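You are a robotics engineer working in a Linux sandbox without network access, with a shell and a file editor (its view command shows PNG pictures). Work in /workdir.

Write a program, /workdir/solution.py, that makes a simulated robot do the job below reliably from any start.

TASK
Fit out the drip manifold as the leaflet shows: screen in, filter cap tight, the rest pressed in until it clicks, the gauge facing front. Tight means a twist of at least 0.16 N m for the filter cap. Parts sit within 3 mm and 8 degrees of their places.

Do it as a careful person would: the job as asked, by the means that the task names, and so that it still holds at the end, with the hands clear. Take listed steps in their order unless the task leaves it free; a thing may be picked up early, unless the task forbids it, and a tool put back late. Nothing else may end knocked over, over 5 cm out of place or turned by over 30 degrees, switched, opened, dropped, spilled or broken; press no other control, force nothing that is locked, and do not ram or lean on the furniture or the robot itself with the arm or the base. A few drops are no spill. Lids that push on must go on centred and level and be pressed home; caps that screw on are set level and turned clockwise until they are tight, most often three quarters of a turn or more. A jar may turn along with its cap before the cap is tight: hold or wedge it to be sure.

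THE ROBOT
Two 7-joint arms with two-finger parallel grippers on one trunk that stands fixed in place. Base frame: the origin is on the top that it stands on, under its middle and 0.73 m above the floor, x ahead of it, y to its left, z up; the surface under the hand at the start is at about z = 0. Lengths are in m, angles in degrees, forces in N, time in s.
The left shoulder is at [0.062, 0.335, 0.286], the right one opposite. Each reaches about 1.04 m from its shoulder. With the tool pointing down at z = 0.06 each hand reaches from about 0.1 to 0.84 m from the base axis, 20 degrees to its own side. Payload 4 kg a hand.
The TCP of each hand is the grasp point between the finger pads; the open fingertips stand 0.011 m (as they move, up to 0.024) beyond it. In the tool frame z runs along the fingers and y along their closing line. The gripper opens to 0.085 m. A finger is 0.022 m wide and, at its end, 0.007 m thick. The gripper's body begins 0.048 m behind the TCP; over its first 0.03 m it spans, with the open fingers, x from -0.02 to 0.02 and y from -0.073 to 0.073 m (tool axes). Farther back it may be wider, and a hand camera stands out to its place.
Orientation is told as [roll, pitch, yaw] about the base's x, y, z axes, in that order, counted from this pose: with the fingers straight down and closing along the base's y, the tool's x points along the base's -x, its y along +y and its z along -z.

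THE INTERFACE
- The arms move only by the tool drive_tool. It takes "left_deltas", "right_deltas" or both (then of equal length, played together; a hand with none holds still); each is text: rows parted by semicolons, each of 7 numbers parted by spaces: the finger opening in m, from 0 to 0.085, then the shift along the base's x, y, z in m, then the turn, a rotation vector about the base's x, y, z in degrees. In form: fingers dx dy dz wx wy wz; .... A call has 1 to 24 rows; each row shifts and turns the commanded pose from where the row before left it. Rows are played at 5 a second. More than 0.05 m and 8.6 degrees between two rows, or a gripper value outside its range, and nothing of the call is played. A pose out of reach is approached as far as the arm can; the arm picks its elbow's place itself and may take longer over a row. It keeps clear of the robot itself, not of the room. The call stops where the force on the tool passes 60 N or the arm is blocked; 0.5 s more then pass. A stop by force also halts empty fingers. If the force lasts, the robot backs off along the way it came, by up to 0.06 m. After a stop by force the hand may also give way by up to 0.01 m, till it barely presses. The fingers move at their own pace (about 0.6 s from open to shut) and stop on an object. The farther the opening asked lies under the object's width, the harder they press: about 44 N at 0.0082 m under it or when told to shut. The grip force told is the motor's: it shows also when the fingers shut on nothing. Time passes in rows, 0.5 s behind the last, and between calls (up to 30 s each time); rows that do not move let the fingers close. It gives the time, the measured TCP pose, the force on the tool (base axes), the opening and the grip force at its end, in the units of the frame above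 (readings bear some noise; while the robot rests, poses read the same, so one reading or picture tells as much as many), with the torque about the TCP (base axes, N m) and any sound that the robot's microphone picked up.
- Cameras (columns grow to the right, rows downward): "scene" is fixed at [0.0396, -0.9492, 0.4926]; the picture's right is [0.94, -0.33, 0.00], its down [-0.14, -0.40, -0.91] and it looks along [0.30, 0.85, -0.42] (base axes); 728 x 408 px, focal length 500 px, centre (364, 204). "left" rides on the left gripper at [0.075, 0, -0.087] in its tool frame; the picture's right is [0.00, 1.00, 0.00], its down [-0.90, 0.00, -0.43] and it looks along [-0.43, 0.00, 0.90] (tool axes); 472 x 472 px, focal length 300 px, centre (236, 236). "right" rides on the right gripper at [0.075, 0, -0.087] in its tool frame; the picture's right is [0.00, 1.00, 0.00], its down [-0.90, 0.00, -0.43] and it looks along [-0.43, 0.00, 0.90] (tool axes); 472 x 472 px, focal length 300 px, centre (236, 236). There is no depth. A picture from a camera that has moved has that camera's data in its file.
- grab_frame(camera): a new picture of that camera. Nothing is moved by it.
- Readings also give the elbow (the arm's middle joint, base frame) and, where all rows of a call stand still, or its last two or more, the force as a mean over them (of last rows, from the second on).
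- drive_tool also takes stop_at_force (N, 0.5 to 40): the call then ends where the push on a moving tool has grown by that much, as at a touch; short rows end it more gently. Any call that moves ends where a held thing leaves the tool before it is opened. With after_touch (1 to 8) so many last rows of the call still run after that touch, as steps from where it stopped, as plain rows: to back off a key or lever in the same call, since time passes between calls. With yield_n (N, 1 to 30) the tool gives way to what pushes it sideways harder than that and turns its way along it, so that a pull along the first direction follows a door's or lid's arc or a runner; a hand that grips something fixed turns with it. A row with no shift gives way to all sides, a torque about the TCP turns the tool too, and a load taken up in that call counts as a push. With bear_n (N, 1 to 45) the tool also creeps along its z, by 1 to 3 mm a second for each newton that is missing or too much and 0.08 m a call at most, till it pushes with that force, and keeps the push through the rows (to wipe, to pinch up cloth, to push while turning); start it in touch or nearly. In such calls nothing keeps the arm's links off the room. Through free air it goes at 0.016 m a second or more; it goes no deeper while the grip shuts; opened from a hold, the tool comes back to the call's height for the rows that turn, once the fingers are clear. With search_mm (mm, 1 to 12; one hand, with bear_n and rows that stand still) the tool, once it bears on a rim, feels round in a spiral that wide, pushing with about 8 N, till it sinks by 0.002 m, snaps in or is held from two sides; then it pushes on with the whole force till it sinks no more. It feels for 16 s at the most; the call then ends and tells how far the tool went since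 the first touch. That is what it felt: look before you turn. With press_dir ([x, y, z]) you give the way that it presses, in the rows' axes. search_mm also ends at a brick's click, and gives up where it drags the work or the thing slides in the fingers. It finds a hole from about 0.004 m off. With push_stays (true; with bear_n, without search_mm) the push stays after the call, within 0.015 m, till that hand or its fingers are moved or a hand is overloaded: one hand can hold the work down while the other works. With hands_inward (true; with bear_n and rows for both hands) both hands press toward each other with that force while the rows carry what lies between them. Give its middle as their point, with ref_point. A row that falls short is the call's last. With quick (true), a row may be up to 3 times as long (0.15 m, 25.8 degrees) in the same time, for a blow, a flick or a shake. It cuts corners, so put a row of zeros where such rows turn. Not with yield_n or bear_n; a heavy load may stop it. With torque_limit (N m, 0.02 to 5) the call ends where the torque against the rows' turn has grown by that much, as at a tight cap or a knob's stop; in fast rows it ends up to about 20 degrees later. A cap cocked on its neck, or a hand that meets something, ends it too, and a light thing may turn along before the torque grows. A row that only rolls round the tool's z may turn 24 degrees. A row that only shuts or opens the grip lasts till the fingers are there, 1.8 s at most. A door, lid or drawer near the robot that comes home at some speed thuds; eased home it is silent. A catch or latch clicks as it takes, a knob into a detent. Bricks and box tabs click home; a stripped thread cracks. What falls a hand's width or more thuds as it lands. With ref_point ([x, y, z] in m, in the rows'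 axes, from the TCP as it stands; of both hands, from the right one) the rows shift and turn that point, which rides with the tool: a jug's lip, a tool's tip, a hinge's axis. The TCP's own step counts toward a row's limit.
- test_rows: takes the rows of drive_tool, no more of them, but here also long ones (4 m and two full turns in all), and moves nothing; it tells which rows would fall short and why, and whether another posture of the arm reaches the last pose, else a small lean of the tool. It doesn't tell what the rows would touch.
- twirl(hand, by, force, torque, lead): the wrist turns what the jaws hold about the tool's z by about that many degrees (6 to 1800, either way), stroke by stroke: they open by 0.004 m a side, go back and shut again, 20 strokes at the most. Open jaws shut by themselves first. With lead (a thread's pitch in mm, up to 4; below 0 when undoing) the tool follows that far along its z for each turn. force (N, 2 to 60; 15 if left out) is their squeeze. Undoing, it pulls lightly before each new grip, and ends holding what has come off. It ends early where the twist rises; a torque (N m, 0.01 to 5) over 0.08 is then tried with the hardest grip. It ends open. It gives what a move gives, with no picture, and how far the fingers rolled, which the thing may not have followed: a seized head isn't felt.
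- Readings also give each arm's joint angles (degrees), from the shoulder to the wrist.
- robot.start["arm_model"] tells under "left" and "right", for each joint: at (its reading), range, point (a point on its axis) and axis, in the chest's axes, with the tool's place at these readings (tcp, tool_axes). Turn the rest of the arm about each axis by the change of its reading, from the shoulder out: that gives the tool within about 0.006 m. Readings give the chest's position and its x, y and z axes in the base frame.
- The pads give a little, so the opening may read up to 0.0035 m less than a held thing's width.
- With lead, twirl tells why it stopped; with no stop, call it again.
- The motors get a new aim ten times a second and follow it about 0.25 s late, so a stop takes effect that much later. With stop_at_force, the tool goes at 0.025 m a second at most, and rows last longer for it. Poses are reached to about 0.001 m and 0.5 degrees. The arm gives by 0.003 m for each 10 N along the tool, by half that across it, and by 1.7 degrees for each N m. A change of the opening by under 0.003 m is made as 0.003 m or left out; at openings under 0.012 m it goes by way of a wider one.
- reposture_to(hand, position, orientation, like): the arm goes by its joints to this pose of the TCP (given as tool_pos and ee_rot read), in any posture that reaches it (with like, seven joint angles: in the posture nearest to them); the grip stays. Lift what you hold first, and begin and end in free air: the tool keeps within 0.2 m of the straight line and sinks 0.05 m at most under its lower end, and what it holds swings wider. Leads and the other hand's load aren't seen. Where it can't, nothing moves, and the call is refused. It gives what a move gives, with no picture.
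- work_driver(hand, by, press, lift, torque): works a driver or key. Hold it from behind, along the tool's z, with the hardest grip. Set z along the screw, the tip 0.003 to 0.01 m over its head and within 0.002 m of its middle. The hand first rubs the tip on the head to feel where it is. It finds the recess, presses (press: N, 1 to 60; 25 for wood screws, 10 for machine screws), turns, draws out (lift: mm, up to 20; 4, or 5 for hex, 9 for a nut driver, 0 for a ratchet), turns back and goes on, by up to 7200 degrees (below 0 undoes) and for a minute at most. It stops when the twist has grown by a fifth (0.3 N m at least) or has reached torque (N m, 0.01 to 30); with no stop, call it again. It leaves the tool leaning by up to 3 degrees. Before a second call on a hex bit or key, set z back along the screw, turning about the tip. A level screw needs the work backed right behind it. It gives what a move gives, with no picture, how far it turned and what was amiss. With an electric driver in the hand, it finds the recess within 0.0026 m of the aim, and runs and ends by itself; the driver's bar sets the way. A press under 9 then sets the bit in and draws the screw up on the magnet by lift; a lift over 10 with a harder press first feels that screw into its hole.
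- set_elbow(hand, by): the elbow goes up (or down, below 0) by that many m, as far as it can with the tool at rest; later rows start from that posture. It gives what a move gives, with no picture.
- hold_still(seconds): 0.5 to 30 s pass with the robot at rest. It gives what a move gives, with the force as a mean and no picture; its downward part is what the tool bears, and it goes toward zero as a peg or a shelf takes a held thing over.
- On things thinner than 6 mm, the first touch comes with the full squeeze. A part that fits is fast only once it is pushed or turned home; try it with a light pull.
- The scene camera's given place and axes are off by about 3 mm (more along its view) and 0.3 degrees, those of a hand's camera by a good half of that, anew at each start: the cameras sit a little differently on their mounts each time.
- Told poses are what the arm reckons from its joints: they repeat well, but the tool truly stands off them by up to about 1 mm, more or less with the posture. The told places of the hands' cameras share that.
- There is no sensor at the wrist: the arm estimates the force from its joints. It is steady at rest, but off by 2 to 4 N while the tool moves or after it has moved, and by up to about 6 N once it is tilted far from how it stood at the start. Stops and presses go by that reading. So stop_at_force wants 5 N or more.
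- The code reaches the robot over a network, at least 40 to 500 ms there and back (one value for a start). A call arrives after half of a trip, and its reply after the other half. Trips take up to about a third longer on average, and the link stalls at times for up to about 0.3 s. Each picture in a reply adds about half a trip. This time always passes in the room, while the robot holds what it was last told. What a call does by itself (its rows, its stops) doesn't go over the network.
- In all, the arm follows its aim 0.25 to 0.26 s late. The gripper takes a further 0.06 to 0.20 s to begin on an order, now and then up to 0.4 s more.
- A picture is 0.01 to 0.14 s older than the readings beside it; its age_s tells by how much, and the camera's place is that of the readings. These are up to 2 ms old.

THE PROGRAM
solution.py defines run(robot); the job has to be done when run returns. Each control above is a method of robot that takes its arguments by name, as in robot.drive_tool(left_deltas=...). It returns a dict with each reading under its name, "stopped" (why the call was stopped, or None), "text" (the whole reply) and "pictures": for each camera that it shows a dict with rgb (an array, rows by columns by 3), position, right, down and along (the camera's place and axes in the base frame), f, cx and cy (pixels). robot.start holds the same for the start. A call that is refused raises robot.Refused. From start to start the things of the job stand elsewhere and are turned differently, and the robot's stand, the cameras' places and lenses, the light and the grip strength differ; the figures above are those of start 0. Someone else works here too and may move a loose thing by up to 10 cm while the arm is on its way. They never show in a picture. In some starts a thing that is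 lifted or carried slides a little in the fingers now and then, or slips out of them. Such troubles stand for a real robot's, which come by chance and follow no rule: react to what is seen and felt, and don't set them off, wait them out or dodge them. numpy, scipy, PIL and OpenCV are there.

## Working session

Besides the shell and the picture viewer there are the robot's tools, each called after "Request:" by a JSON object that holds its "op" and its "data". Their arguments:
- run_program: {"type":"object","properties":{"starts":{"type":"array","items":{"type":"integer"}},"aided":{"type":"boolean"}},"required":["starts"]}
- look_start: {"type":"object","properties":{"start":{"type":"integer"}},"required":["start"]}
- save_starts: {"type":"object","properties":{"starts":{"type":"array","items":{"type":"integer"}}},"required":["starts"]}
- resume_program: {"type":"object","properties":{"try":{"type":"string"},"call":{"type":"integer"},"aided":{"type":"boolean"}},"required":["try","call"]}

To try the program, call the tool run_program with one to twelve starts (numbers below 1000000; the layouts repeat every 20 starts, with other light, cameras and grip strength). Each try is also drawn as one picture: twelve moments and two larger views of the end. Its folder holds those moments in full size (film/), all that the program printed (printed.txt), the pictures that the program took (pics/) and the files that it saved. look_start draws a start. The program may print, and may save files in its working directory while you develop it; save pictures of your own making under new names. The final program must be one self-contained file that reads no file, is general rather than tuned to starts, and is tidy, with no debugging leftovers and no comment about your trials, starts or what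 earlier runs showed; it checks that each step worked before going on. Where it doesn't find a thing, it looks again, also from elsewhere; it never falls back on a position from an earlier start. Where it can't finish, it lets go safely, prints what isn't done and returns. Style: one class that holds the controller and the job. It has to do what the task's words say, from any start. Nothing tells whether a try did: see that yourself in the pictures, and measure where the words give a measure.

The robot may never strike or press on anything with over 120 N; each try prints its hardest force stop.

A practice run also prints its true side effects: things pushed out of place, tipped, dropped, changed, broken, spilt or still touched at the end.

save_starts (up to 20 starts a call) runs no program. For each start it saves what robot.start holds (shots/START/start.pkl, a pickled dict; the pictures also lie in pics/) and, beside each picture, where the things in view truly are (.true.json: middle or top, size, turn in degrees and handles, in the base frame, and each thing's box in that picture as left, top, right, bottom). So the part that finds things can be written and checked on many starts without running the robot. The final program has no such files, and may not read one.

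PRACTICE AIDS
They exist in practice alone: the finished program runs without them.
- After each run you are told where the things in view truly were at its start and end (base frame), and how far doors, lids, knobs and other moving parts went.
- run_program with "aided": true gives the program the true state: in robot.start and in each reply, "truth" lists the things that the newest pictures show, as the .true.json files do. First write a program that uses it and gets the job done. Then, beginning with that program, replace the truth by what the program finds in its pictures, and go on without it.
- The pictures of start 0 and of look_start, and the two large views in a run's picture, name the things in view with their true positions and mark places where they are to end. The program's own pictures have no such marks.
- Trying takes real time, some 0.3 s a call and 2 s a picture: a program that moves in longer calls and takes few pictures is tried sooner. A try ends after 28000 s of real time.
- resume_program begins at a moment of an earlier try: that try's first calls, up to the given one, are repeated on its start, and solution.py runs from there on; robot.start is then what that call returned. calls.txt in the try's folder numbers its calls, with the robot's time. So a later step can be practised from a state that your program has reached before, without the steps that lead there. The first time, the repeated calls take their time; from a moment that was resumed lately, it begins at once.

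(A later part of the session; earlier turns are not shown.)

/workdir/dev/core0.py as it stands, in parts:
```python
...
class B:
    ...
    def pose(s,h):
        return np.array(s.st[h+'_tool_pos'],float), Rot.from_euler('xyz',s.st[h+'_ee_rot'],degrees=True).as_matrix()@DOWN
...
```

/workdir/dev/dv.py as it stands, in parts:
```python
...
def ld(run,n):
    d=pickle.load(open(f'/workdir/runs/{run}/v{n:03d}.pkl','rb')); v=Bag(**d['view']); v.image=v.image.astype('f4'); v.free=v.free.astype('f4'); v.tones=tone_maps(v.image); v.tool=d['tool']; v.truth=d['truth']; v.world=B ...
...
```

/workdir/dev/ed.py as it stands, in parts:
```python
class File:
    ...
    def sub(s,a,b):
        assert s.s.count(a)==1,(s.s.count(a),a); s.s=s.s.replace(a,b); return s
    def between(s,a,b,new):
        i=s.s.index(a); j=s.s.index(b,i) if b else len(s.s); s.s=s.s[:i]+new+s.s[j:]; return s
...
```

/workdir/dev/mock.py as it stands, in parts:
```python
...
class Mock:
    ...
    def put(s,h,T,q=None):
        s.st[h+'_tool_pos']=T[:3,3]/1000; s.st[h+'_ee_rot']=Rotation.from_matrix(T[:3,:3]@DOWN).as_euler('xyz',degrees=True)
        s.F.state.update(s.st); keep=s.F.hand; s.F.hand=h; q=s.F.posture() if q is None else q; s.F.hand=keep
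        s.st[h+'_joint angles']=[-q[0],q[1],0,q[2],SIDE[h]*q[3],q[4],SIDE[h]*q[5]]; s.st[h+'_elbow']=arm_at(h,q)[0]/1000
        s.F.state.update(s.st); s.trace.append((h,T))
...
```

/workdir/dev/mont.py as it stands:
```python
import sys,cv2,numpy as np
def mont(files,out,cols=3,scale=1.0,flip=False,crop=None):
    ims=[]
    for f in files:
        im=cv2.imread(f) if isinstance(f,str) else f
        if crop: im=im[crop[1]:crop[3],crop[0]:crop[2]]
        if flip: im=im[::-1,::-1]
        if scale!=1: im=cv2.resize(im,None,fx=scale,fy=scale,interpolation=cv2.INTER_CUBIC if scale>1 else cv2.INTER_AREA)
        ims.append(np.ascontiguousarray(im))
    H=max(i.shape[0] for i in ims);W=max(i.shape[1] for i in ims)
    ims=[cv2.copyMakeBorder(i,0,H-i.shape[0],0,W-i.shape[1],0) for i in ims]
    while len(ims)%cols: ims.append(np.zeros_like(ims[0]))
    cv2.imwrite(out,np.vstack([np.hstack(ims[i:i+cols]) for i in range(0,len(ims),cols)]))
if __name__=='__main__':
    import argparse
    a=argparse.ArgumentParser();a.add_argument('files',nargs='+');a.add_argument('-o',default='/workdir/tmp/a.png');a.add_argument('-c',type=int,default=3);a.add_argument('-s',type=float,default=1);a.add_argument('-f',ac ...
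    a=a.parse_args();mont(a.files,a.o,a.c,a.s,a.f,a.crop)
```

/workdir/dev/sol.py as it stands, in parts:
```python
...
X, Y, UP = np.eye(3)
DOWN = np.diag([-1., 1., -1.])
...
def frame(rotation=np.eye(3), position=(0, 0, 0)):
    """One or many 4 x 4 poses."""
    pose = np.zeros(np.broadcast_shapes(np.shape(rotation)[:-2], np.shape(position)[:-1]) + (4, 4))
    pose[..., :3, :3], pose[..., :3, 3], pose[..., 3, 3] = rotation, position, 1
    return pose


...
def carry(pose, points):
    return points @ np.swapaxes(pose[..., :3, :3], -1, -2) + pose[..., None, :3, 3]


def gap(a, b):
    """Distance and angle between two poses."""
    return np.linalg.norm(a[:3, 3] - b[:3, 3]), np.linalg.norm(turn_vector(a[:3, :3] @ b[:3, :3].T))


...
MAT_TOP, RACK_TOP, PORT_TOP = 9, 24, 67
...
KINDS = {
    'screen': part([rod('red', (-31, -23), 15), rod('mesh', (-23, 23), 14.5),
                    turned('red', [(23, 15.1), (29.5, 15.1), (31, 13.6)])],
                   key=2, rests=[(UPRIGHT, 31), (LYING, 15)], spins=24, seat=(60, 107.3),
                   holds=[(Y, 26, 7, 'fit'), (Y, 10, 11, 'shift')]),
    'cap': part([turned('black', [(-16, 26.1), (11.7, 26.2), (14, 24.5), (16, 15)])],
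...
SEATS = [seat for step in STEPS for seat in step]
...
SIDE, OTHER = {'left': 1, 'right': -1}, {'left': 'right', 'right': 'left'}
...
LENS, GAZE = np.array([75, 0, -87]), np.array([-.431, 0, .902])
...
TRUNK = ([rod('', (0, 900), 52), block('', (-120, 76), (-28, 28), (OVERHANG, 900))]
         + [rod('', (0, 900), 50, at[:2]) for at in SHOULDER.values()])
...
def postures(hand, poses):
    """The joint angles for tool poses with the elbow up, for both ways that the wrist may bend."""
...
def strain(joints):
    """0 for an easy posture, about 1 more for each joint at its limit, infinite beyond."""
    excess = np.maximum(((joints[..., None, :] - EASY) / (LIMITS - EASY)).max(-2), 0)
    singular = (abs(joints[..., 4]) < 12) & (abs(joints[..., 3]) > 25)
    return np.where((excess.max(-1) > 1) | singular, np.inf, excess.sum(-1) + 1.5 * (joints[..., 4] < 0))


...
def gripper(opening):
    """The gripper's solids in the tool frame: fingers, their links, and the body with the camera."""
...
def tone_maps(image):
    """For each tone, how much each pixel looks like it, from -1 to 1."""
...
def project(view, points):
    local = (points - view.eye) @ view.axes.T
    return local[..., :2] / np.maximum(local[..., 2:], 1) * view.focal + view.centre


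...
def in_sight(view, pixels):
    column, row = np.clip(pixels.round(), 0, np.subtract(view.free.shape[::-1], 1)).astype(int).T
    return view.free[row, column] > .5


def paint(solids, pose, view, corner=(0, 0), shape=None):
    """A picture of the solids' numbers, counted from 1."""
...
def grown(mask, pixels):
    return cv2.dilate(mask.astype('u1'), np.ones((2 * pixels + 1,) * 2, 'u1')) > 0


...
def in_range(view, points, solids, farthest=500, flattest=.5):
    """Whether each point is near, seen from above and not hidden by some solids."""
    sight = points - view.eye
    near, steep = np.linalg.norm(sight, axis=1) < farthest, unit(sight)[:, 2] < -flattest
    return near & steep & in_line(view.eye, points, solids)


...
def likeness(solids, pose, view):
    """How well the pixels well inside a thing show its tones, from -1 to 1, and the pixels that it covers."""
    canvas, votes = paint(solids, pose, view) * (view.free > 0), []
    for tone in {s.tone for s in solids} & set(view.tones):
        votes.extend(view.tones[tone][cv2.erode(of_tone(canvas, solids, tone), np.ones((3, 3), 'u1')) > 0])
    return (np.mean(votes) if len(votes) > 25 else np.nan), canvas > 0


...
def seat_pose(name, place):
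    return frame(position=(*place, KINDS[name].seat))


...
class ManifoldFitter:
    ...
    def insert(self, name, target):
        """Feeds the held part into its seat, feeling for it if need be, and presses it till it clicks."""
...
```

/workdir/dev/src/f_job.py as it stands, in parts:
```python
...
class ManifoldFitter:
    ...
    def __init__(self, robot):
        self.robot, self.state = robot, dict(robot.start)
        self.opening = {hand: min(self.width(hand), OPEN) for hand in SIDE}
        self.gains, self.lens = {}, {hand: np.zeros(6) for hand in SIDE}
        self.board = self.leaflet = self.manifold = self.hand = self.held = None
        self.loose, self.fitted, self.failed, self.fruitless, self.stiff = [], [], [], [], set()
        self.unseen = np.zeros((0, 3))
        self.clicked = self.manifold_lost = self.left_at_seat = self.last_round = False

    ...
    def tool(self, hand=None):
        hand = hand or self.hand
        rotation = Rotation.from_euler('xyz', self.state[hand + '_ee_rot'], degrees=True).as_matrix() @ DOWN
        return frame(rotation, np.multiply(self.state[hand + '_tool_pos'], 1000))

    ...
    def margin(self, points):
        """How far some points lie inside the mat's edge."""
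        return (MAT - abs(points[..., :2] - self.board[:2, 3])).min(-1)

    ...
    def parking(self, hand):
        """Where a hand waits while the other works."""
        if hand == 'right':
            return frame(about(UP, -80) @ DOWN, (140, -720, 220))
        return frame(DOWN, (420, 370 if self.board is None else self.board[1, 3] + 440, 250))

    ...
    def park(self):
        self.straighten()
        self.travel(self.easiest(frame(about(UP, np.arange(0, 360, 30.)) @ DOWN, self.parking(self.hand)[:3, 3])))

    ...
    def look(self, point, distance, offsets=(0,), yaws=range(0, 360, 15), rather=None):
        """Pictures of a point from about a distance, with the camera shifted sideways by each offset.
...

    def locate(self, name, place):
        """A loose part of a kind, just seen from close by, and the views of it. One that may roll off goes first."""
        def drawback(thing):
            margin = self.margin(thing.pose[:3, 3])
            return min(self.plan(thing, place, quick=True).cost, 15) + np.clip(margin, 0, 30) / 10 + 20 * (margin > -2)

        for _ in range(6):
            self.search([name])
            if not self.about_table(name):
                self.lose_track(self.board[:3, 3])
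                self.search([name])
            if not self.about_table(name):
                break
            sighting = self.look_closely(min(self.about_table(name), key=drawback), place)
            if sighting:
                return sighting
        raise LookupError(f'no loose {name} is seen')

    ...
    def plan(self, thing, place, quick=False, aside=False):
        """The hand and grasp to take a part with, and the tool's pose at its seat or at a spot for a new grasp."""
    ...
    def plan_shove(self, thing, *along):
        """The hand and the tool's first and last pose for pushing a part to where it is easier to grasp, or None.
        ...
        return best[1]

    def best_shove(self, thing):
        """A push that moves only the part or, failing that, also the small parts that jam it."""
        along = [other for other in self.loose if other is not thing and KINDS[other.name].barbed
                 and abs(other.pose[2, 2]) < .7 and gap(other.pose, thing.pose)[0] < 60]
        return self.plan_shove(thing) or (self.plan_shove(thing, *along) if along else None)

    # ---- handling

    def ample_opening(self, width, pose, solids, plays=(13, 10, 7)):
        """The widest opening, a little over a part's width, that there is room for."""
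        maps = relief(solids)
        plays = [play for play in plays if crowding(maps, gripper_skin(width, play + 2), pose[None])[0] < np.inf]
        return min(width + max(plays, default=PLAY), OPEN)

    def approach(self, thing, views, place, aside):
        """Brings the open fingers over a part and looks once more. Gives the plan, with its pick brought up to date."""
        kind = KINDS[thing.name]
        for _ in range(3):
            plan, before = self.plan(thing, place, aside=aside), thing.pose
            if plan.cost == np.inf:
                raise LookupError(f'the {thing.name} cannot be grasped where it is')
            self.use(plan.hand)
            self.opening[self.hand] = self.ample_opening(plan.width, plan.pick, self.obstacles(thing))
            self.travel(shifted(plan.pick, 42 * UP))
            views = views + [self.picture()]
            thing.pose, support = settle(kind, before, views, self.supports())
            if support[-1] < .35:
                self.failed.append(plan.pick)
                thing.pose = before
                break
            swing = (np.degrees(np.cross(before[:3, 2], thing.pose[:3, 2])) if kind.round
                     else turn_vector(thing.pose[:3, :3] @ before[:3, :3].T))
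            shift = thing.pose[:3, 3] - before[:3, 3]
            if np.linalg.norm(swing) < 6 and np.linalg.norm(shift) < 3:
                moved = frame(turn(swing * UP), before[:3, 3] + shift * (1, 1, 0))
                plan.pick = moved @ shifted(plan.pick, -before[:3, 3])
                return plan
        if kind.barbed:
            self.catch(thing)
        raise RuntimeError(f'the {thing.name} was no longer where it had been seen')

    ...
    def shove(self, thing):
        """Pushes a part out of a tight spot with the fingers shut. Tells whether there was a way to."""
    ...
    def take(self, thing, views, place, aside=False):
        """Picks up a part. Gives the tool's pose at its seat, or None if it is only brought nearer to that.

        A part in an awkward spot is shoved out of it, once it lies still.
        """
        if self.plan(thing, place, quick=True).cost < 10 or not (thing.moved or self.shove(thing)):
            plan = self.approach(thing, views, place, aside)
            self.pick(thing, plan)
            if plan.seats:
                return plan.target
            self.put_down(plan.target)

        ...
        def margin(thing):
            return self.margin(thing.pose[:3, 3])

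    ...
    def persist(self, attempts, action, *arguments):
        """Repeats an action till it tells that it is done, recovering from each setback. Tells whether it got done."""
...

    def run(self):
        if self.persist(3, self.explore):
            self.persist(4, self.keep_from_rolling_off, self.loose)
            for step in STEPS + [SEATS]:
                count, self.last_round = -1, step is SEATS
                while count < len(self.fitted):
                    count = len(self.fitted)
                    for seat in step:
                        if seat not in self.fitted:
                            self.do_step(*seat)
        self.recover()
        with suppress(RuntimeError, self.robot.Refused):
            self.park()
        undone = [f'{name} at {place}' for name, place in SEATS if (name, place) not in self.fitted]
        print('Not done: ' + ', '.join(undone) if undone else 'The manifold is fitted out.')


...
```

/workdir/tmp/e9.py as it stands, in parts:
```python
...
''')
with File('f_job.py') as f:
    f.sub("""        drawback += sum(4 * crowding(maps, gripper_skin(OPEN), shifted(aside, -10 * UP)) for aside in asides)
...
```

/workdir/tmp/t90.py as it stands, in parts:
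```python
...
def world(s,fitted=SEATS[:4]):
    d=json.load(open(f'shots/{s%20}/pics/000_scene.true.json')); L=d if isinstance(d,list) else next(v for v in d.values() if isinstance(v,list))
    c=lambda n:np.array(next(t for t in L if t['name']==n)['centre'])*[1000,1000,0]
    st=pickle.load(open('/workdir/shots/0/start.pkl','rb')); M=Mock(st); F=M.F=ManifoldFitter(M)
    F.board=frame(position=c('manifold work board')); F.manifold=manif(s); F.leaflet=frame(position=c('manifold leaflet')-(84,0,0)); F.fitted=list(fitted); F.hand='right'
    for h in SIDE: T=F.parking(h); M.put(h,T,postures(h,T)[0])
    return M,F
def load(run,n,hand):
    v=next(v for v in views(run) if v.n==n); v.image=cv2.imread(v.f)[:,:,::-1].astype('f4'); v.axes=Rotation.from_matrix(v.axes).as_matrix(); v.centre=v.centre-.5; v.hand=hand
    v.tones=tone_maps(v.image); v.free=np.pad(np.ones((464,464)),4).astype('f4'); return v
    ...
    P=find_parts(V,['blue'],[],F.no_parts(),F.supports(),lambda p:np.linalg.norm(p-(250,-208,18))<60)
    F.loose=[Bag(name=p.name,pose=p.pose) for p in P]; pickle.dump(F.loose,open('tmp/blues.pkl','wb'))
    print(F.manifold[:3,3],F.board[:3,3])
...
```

```bash
cd /workdir; cat > tmp/t92.py <<'E'
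import sys; sys.path.insert(0,'dev')
from dv import *
from collections import defaultdict
R=defaultdict(list)
for run in sorted(glob.glob('runs/030_start*')):
    run=run[5:]; ns=sorted(int(f[-7:-4]) for f in glob.glob(f'runs/{run}/v*.pkl'))
    for n in ns[8:]:
        v=ld(run,n); w=v.world
        if w.manifold is None or w.held or v.eye[2]<210: continue
        for name,place in SEATS[1:]:
            P=w.manifold@seat_pose(name,place)
            if in_range(v,P[None,:3,3],TRUNK,500,.75)[0] and in_sight(v,project(v,P[None,:3,3]))[0]:
                l=likeness(KINDS[name].solids,P,v)[0]
                if np.isfinite(l): R[name,(name,place) in w.fitted].append((round(float(l),2),run[9:],n))
for k in sorted(R): L=sorted(R[k]); print(k,len(L),L[:3] if k[1] else L[-3:],'median',L[len(L)//2][0])
E
OMP_NUM_THREADS=1 timeout 200 python3 tmp/t92.py
```

```text
('blue', False) 56 [(-0.98, '137', 9), (-0.96, '143', 71), (-0.94, '143', 35)] median -1.0
('blue', True) 43 [(0.42, '143', 84), (0.75, '131', 158), (0.8, '132', 97)] median 0.9
('cap', False) 21 [(0.42, '143', 9), (0.48, '128', 9), (0.49, '136', 9)] median -0.29
('cap', True) 41 [(0.84, '137', 46), (0.91, '132', 142), (0.94, '132', 71)] median 0.99
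('gauge', False) 29 [(0.21, '133', 14), (0.25, '110', 9), (0.29, '136', 17)] median -0.37
('gauge', True) 37 [(0.69, '143', 84), (0.74, '131', 160), (0.8, '123', 71)] median 0.97
('green', False) 57 [(-0.99, '143', 83), (-0.98, '110', 40), (-0.97, '143', 35)] median -1.0
('green', True) 35 [(0.59, '143', 84), (0.64, '137', 86), (0.84, '133', 191)] median 0.93
('handle', False) 25 [(-1.0, '137', 17), (-1.0, '143', 9), (-1.0, '143', 17)] median -1.0
('handle', True) 35 [(0.75, '137', 45), (0.76, '132', 159), (0.78, '132', 114)] median 0.87
('stopper', False) 66 [(-0.15, '137', 81), (-0.15, '143', 84), (-0.13, '102', 11)] median -0.68
('stopper', True) 32 [(0.67, '133', 117), (0.85, '128', 84), (0.86, '102', 84)] median 0.92
('yellow', False) 52 [(-0.99, '133', 204), (-0.99, '135', 9), (-0.98, '102', 66)] median -1.0
('yellow', True) 23 [(0.45, '143', 84), (0.67, '131', 84), (0.75, '133', 117)] median 0.9
```

```bash
cd /workdir/dev; python3 - <<'E'
from ed import File
with File('f_job.py') as f:
    f.sub("self.loose, self.fitted, self.failed, self.fruitless, self.stiff = [], [], [], [], set()",
          "self.loose, self.fitted, self.failed, self.fruitless, self.jammed, self.stiff = [], [], [], [], [], set()")
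    f.sub("""    def locate(self, name, place):""",'''    def jams(self, thing, radius):
        """How often a part could not be grasped within a radius of where this one is."""
        return sum(gap(pose, thing.pose)[0] < radius for pose in self.jammed)

    def locate(self, name, place):''')
    f.sub("""            margin = self.margin(thing.pose[:3, 3])
            return min(self.plan(thing, place, quick=True).cost, 15) + np.clip(margin, 0, 30) / 10 + 20 * (margin > -2)
""","""            margin, cost = self.margin(thing.pose[:3, 3]), self.plan(thing, place, quick=True).cost
            return min(cost, 15 + 4 * self.jams(thing, 10)) + np.clip(margin, 0, 30) / 10 + 20 * (margin > -2)
""")
    f.between("    def best_shove(self, thing):","    # ---- handling",'''    def best_shove(self, thing):
        """A push that moves only the part or, where a jam has lasted, also the small parts that lie close to it."""
        along = [other for other in self.loose if other is not thing and KINDS[other.name].barbed
                 and abs(other.pose[2, 2]) < .7 and gap(other.pose, thing.pose)[0] < 60]
        return self.plan_shove(thing) or (self.plan_shove(thing, *along) if along and self.jams(thing, 60) else None)

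''')
    f.sub("""            if plan.cost == np.inf:
                raise LookupError(""","""            if plan.cost == np.inf:
                self.jammed.append(thing.pose)
                raise LookupError(""")
    f.sub("""    def run(self):
""",'''    def inspect(self):
        """Looks down on the work from well clear of it. A part whose seat shows empty counts as not fitted."""
        yaw = np.degrees(np.arctan2(*self.manifold[1::-1, 0]))
        view, = self.look(self.manifold[:3, 3] + PORT_TOP * UP, 350, rather=self.hand,
                          yaws=yaw + np.add.outer((90, -90), (-30, 0, 30)).ravel())
        self.fitted = [(name, place) for name, place in self.fitted if name == 'screen'
                       or not likeness(KINDS[name].solids, self.manifold @ seat_pose(name, place), view)[0] < 0]
        return True

    def run(self):
''')
    f.sub("""        with suppress(RuntimeError, self.robot.Refused):
            self.park()
        undone""","""        if not (self.fitted and self.persist(2, self.inspect)):
            with suppress(RuntimeError, self.robot.Refused):
                self.park()
        undone""")
E
cd ..; python3 dev/build.py; cat > tmp/t93.py <<'E'
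import sys; sys.path.insert(0,'tmp')
from t90 import *
M,F=world(310); F.loose=pickle.load(open('tmp/blues.pkl','rb'))
for jam in (0,1):
    F.jammed=[F.loose[0].pose]*jam
    for th in F.loose:
        p=F.best_shove(th); print(jam,th.pose[:3,3],p and (p.hand,p.shift,(p.start@[0,0,24,1])[:3]-th.pose[:3,3],p.start[:3,2]))
th=F.loose[0]; print(F.shove(th),th.pose[:3,3],''.join(M.log))
for s in range(20):
    out=[]
    for hand in SIDE:
        M,F=world(s,SEATS); F.hand=hand; T=frame(DOWN,carry(F.manifold,np.array([[176,-35,180.]]))[0]); T=T if strain(postures(hand,T)).min()<np.inf else F.parking(hand); M.put(hand,T,postures(hand,T)[0])
        def picture():
            T=F.tool(); v=Bag(hand=F.hand,eye=carry(T,LENS[None])[0],axes=np.array([Y,np.cross(GAZE,Y),GAZE])@T[:3,:3].T,focal=300,centre=np.array([235.5,235.5]),image=np.zeros((472,472,3),'f4'))
            fi,li,bo=gripper(85); v.free=np.pad(~grown(paint(fi+li+bo[:1],T,v)>0,6)[4:-4,4:-4],4).astype('f4'); v.tones={t:np.ones((472,472),'f4') for t in tone_maps(v.image+9)}
            out.append((F.hand[0],round(T[2,3]),int(sum(np.isfinite(likeness(KINDS[n].solids,F.manifold@seat_pose(n,p),v)[0]) for n,p in SEATS)))); return v
        F.picture=picture
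        try: F.inspect()
        except Exception as e: out.append(repr(e))
    print(s,out,len(F.fitted))
E
OMP_NUM_THREADS=1 timeout 300 python3 tmp/t93.py
```

```text
0 [ 251.79 -226.48   18.5 ] ('left', array([18.48, -7.65,  0.  ]), array([-33.53,  13.89,   7.15]), array([ 0.,  0., -1.]))
0 [ 250.29 -192.88   18.5 ] ('right', array([14.14, 14.14,  0.  ]), array([-26.71, -15.4 ,  12.14]), array([-0.3 , -0.3 , -0.91]))
1 [ 251.79 -226.48   18.5 ] ('left', array([18.48, -7.65,  0.  ]), array([-33.53,  13.89,   7.15]), array([ 0.,  0., -1.]))
1 [ 250.29 -192.88   18.5 ] ('right', array([14.14, 14.14,  0.  ]), array([-26.71, -15.4 ,  12.14]), array([-0.3 , -0.3 , -0.91]))
True [ 270.3 -234.1   18.5] rRrllllll
0 [('l', 306, 12), ('r', 296, 12)] 12
1 [('l', 306, 12), ('r', 296, 12)] 12
2 [('l', 306, 12), ('r', 306, 11)] 12
3 [('l', 296, 11), ('r', 306, 11)] 12
4 [('l', 306, 12), ('r', 306, 12)] 12
5 [('l', 306, 12), ('r', 296, 12)] 12
6 [('l', 296, 12), ('r', 306, 11)] 12
7 [('l', 296, 11), ('r', 306, 11)] 12
8 [('l', 306, 12), ('r', 306, 12)] 12
9 [('l', 296, 11), ('r', 306, 11)] 12
10 [('l', 268, 12), ('r', 306, 11)] 12
11 [('l', 306, 12), ('r', 306, 11)] 12
12 [('l', 306, 11), ('r', 306, 11)] 12
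13 [('l', 306, 12), ('r', 306, 11)] 12
14 [('l', 306, 12), ('r', 306, 11)] 12
15 [('l', 306, 12), ('r', 306, 11)] 12
16 [('l', 306, 12), ('r', 306, 11)] 12
17 [('l', 296, 12), ('r', 306, 11)] 12
18 [('l', 306, 12), ('r', 306, 11)] 12
19 [('l', 306, 12), ('r', 306, 11)] 12
```

```bash
cd /workdir/dev; python3 - <<'E'
from ed import File
with File('f_job.py') as f:
    f.sub("""        if self.plan(thing, place, quick=True).cost < 10 or not (thing.moved or self.shove(thing)):
""","""        cost = self.plan(thing, place, quick=True).cost
        if cost < 10 or (cost < np.inf if thing.moved else not self.shove(thing)):
""")
E
cd ..; python3 dev/build.py final; diff tmp/solution_v1.py solution.py; awk 'length>120' solution.py; python3 -m pyflakes solution.py 2>&1 | head; cp solution.py tmp/solution_v2.py; rm -rf tmp/src_ctx12; cp -r dev/src tmp/src_ctx12
```

```text
823c823,824
<     choices = product(range(0, 360, 90), (-45, -25, 0, 25, 45), range(-16, 17, 4), range(-6, 13, 3), (10, 15, 25))
---
>     choices = product(range(0, 360, 90), (-45, -25, 0, 25, 45), range(-16, 17, 4), (-6, -3, 0, 3, 6, 7, 9, 12),
>                       (10, 15, 25))
831,832c832,833
<     slack, miss = -np.where(miss < 7.5, spots @ way, -np.inf).max(1) - 7, miss.min(1)
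<     some = miss < 6.5
---
>     slack, miss = -np.where(miss < 7.6, spots @ way, -np.inf).max(1) - 7, miss.min(1)
>     some = miss < (7.5 if thing.name in DRIPPERS else 6.5)
894c895
<         self.loose, self.fitted, self.failed, self.fruitless, self.stiff = [], [], [], [], set()
---
>         self.loose, self.fitted, self.failed, self.fruitless, self.jammed, self.stiff = [], [], [], [], [], set()
970c971
<     def obstacles(self, without=None):
---
>     def obstacles(self, *without):
973c974
<         things = [s for thing in self.loose if thing is not without
---
>         things = [s for thing in self.loose if not any(thing is other for other in without)
1286a1288,1291
>     def jams(self, thing, radius):
>         """How often a part could not be grasped within a radius of where this one is."""
>         return sum(gap(pose, thing.pose)[0] < radius for pose in self.jammed)
> 
1290,1291c1295,1296
<             margin = self.margin(thing.pose[:3, 3])
<             return min(self.plan(thing, place, quick=True).cost, 15) + np.clip(margin, 0, 30) / 10 + 20 * (margin > -2)
---
>             margin, cost = self.margin(thing.pose[:3, 3]), self.plan(thing, place, quick=True).cost
>             return min(cost, 15 + 4 * self.jams(thing, 10)) + np.clip(margin, 0, 30) / 10 + 20 * (margin > -2)
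1393c1398
<     def plan_shove(self, thing):
---
>     def plan_shove(self, thing, *along):
1396c1401
<         A part that is pushed off the mat may roll far, so that is left to the last round.
---
>         along: neighbours that may be pushed with it. Off the mat a part may roll far: that is left to the last round.
1399c1404,1405
<         maps, with_part, supports = relief(self.obstacles(thing)), relief(self.obstacles()), self.supports()
---
>         solids, supports = self.obstacles(thing, *along), self.supports()
>         maps, with_part = relief(solids), relief(self.obstacles())
1401c1407
<         shifts = ways_out(thing, self.obstacles(thing), np.r_[np.arange(0., 360, 22.5), lengthwise, lengthwise + 180])
---
>         shifts = ways_out(thing, solids, np.r_[np.arange(0., 360, 22.5), lengthwise, lengthwise + 180])
1407c1413
<         weighed, best = {}, (ease[0] + 3, None)
---
>         weighed, best = {}, (18 if along else ease[0] + 3, None)
1423a1430,1435
>     def best_shove(self, thing):
>         """A push that moves only the part or, where a jam has lasted, also the small parts that lie close to it."""
>         along = [other for other in self.loose if other is not thing and KINDS[other.name].barbed
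>                  and abs(other.pose[2, 2]) < .7 and gap(other.pose, thing.pose)[0] < 60]
>         return self.plan_shove(thing) or (self.plan_shove(thing, *along) if along and self.jams(thing, 60) else None)
> 
1437a1450
>                 self.jammed.append(thing.pose)
1520c1533
<         plan = self.plan_shove(thing)
---
>         plan = self.best_shove(thing)
1667c1680,1681
<         if self.plan(thing, place, quick=True).cost < 10 or not (thing.moved or self.shove(thing)):
---
>         cost = self.plan(thing, place, quick=True).cost
>         if cost < 10 or (cost < np.inf if thing.moved else not self.shove(thing)):
1748a1763,1771
>     def inspect(self):
>         """Looks down on the work from well clear of it. A part whose seat shows empty counts as not fitted."""
>         yaw = np.degrees(np.arctan2(*self.manifold[1::-1, 0]))
>         view, = self.look(self.manifold[:3, 3] + PORT_TOP * UP, 350, rather=self.hand,
>                           yaws=yaw + np.add.outer((90, -90), (-30, 0, 30)).ravel())
>         self.fitted = [(name, place) for name, place in self.fitted if name == 'screen'
>                        or not likeness(KINDS[name].solids, self.manifold @ seat_pose(name, place), view)[0] < 0]
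>         return True
> 
1760,1761c1783,1785
<         with suppress(RuntimeError, self.robot.Refused):
<             self.park()
---
>         if not (self.fitted and self.persist(2, self.inspect)):
>             with suppress(RuntimeError, self.robot.Refused):
>                 self.park()
python3.13: No module named pyflakes
```

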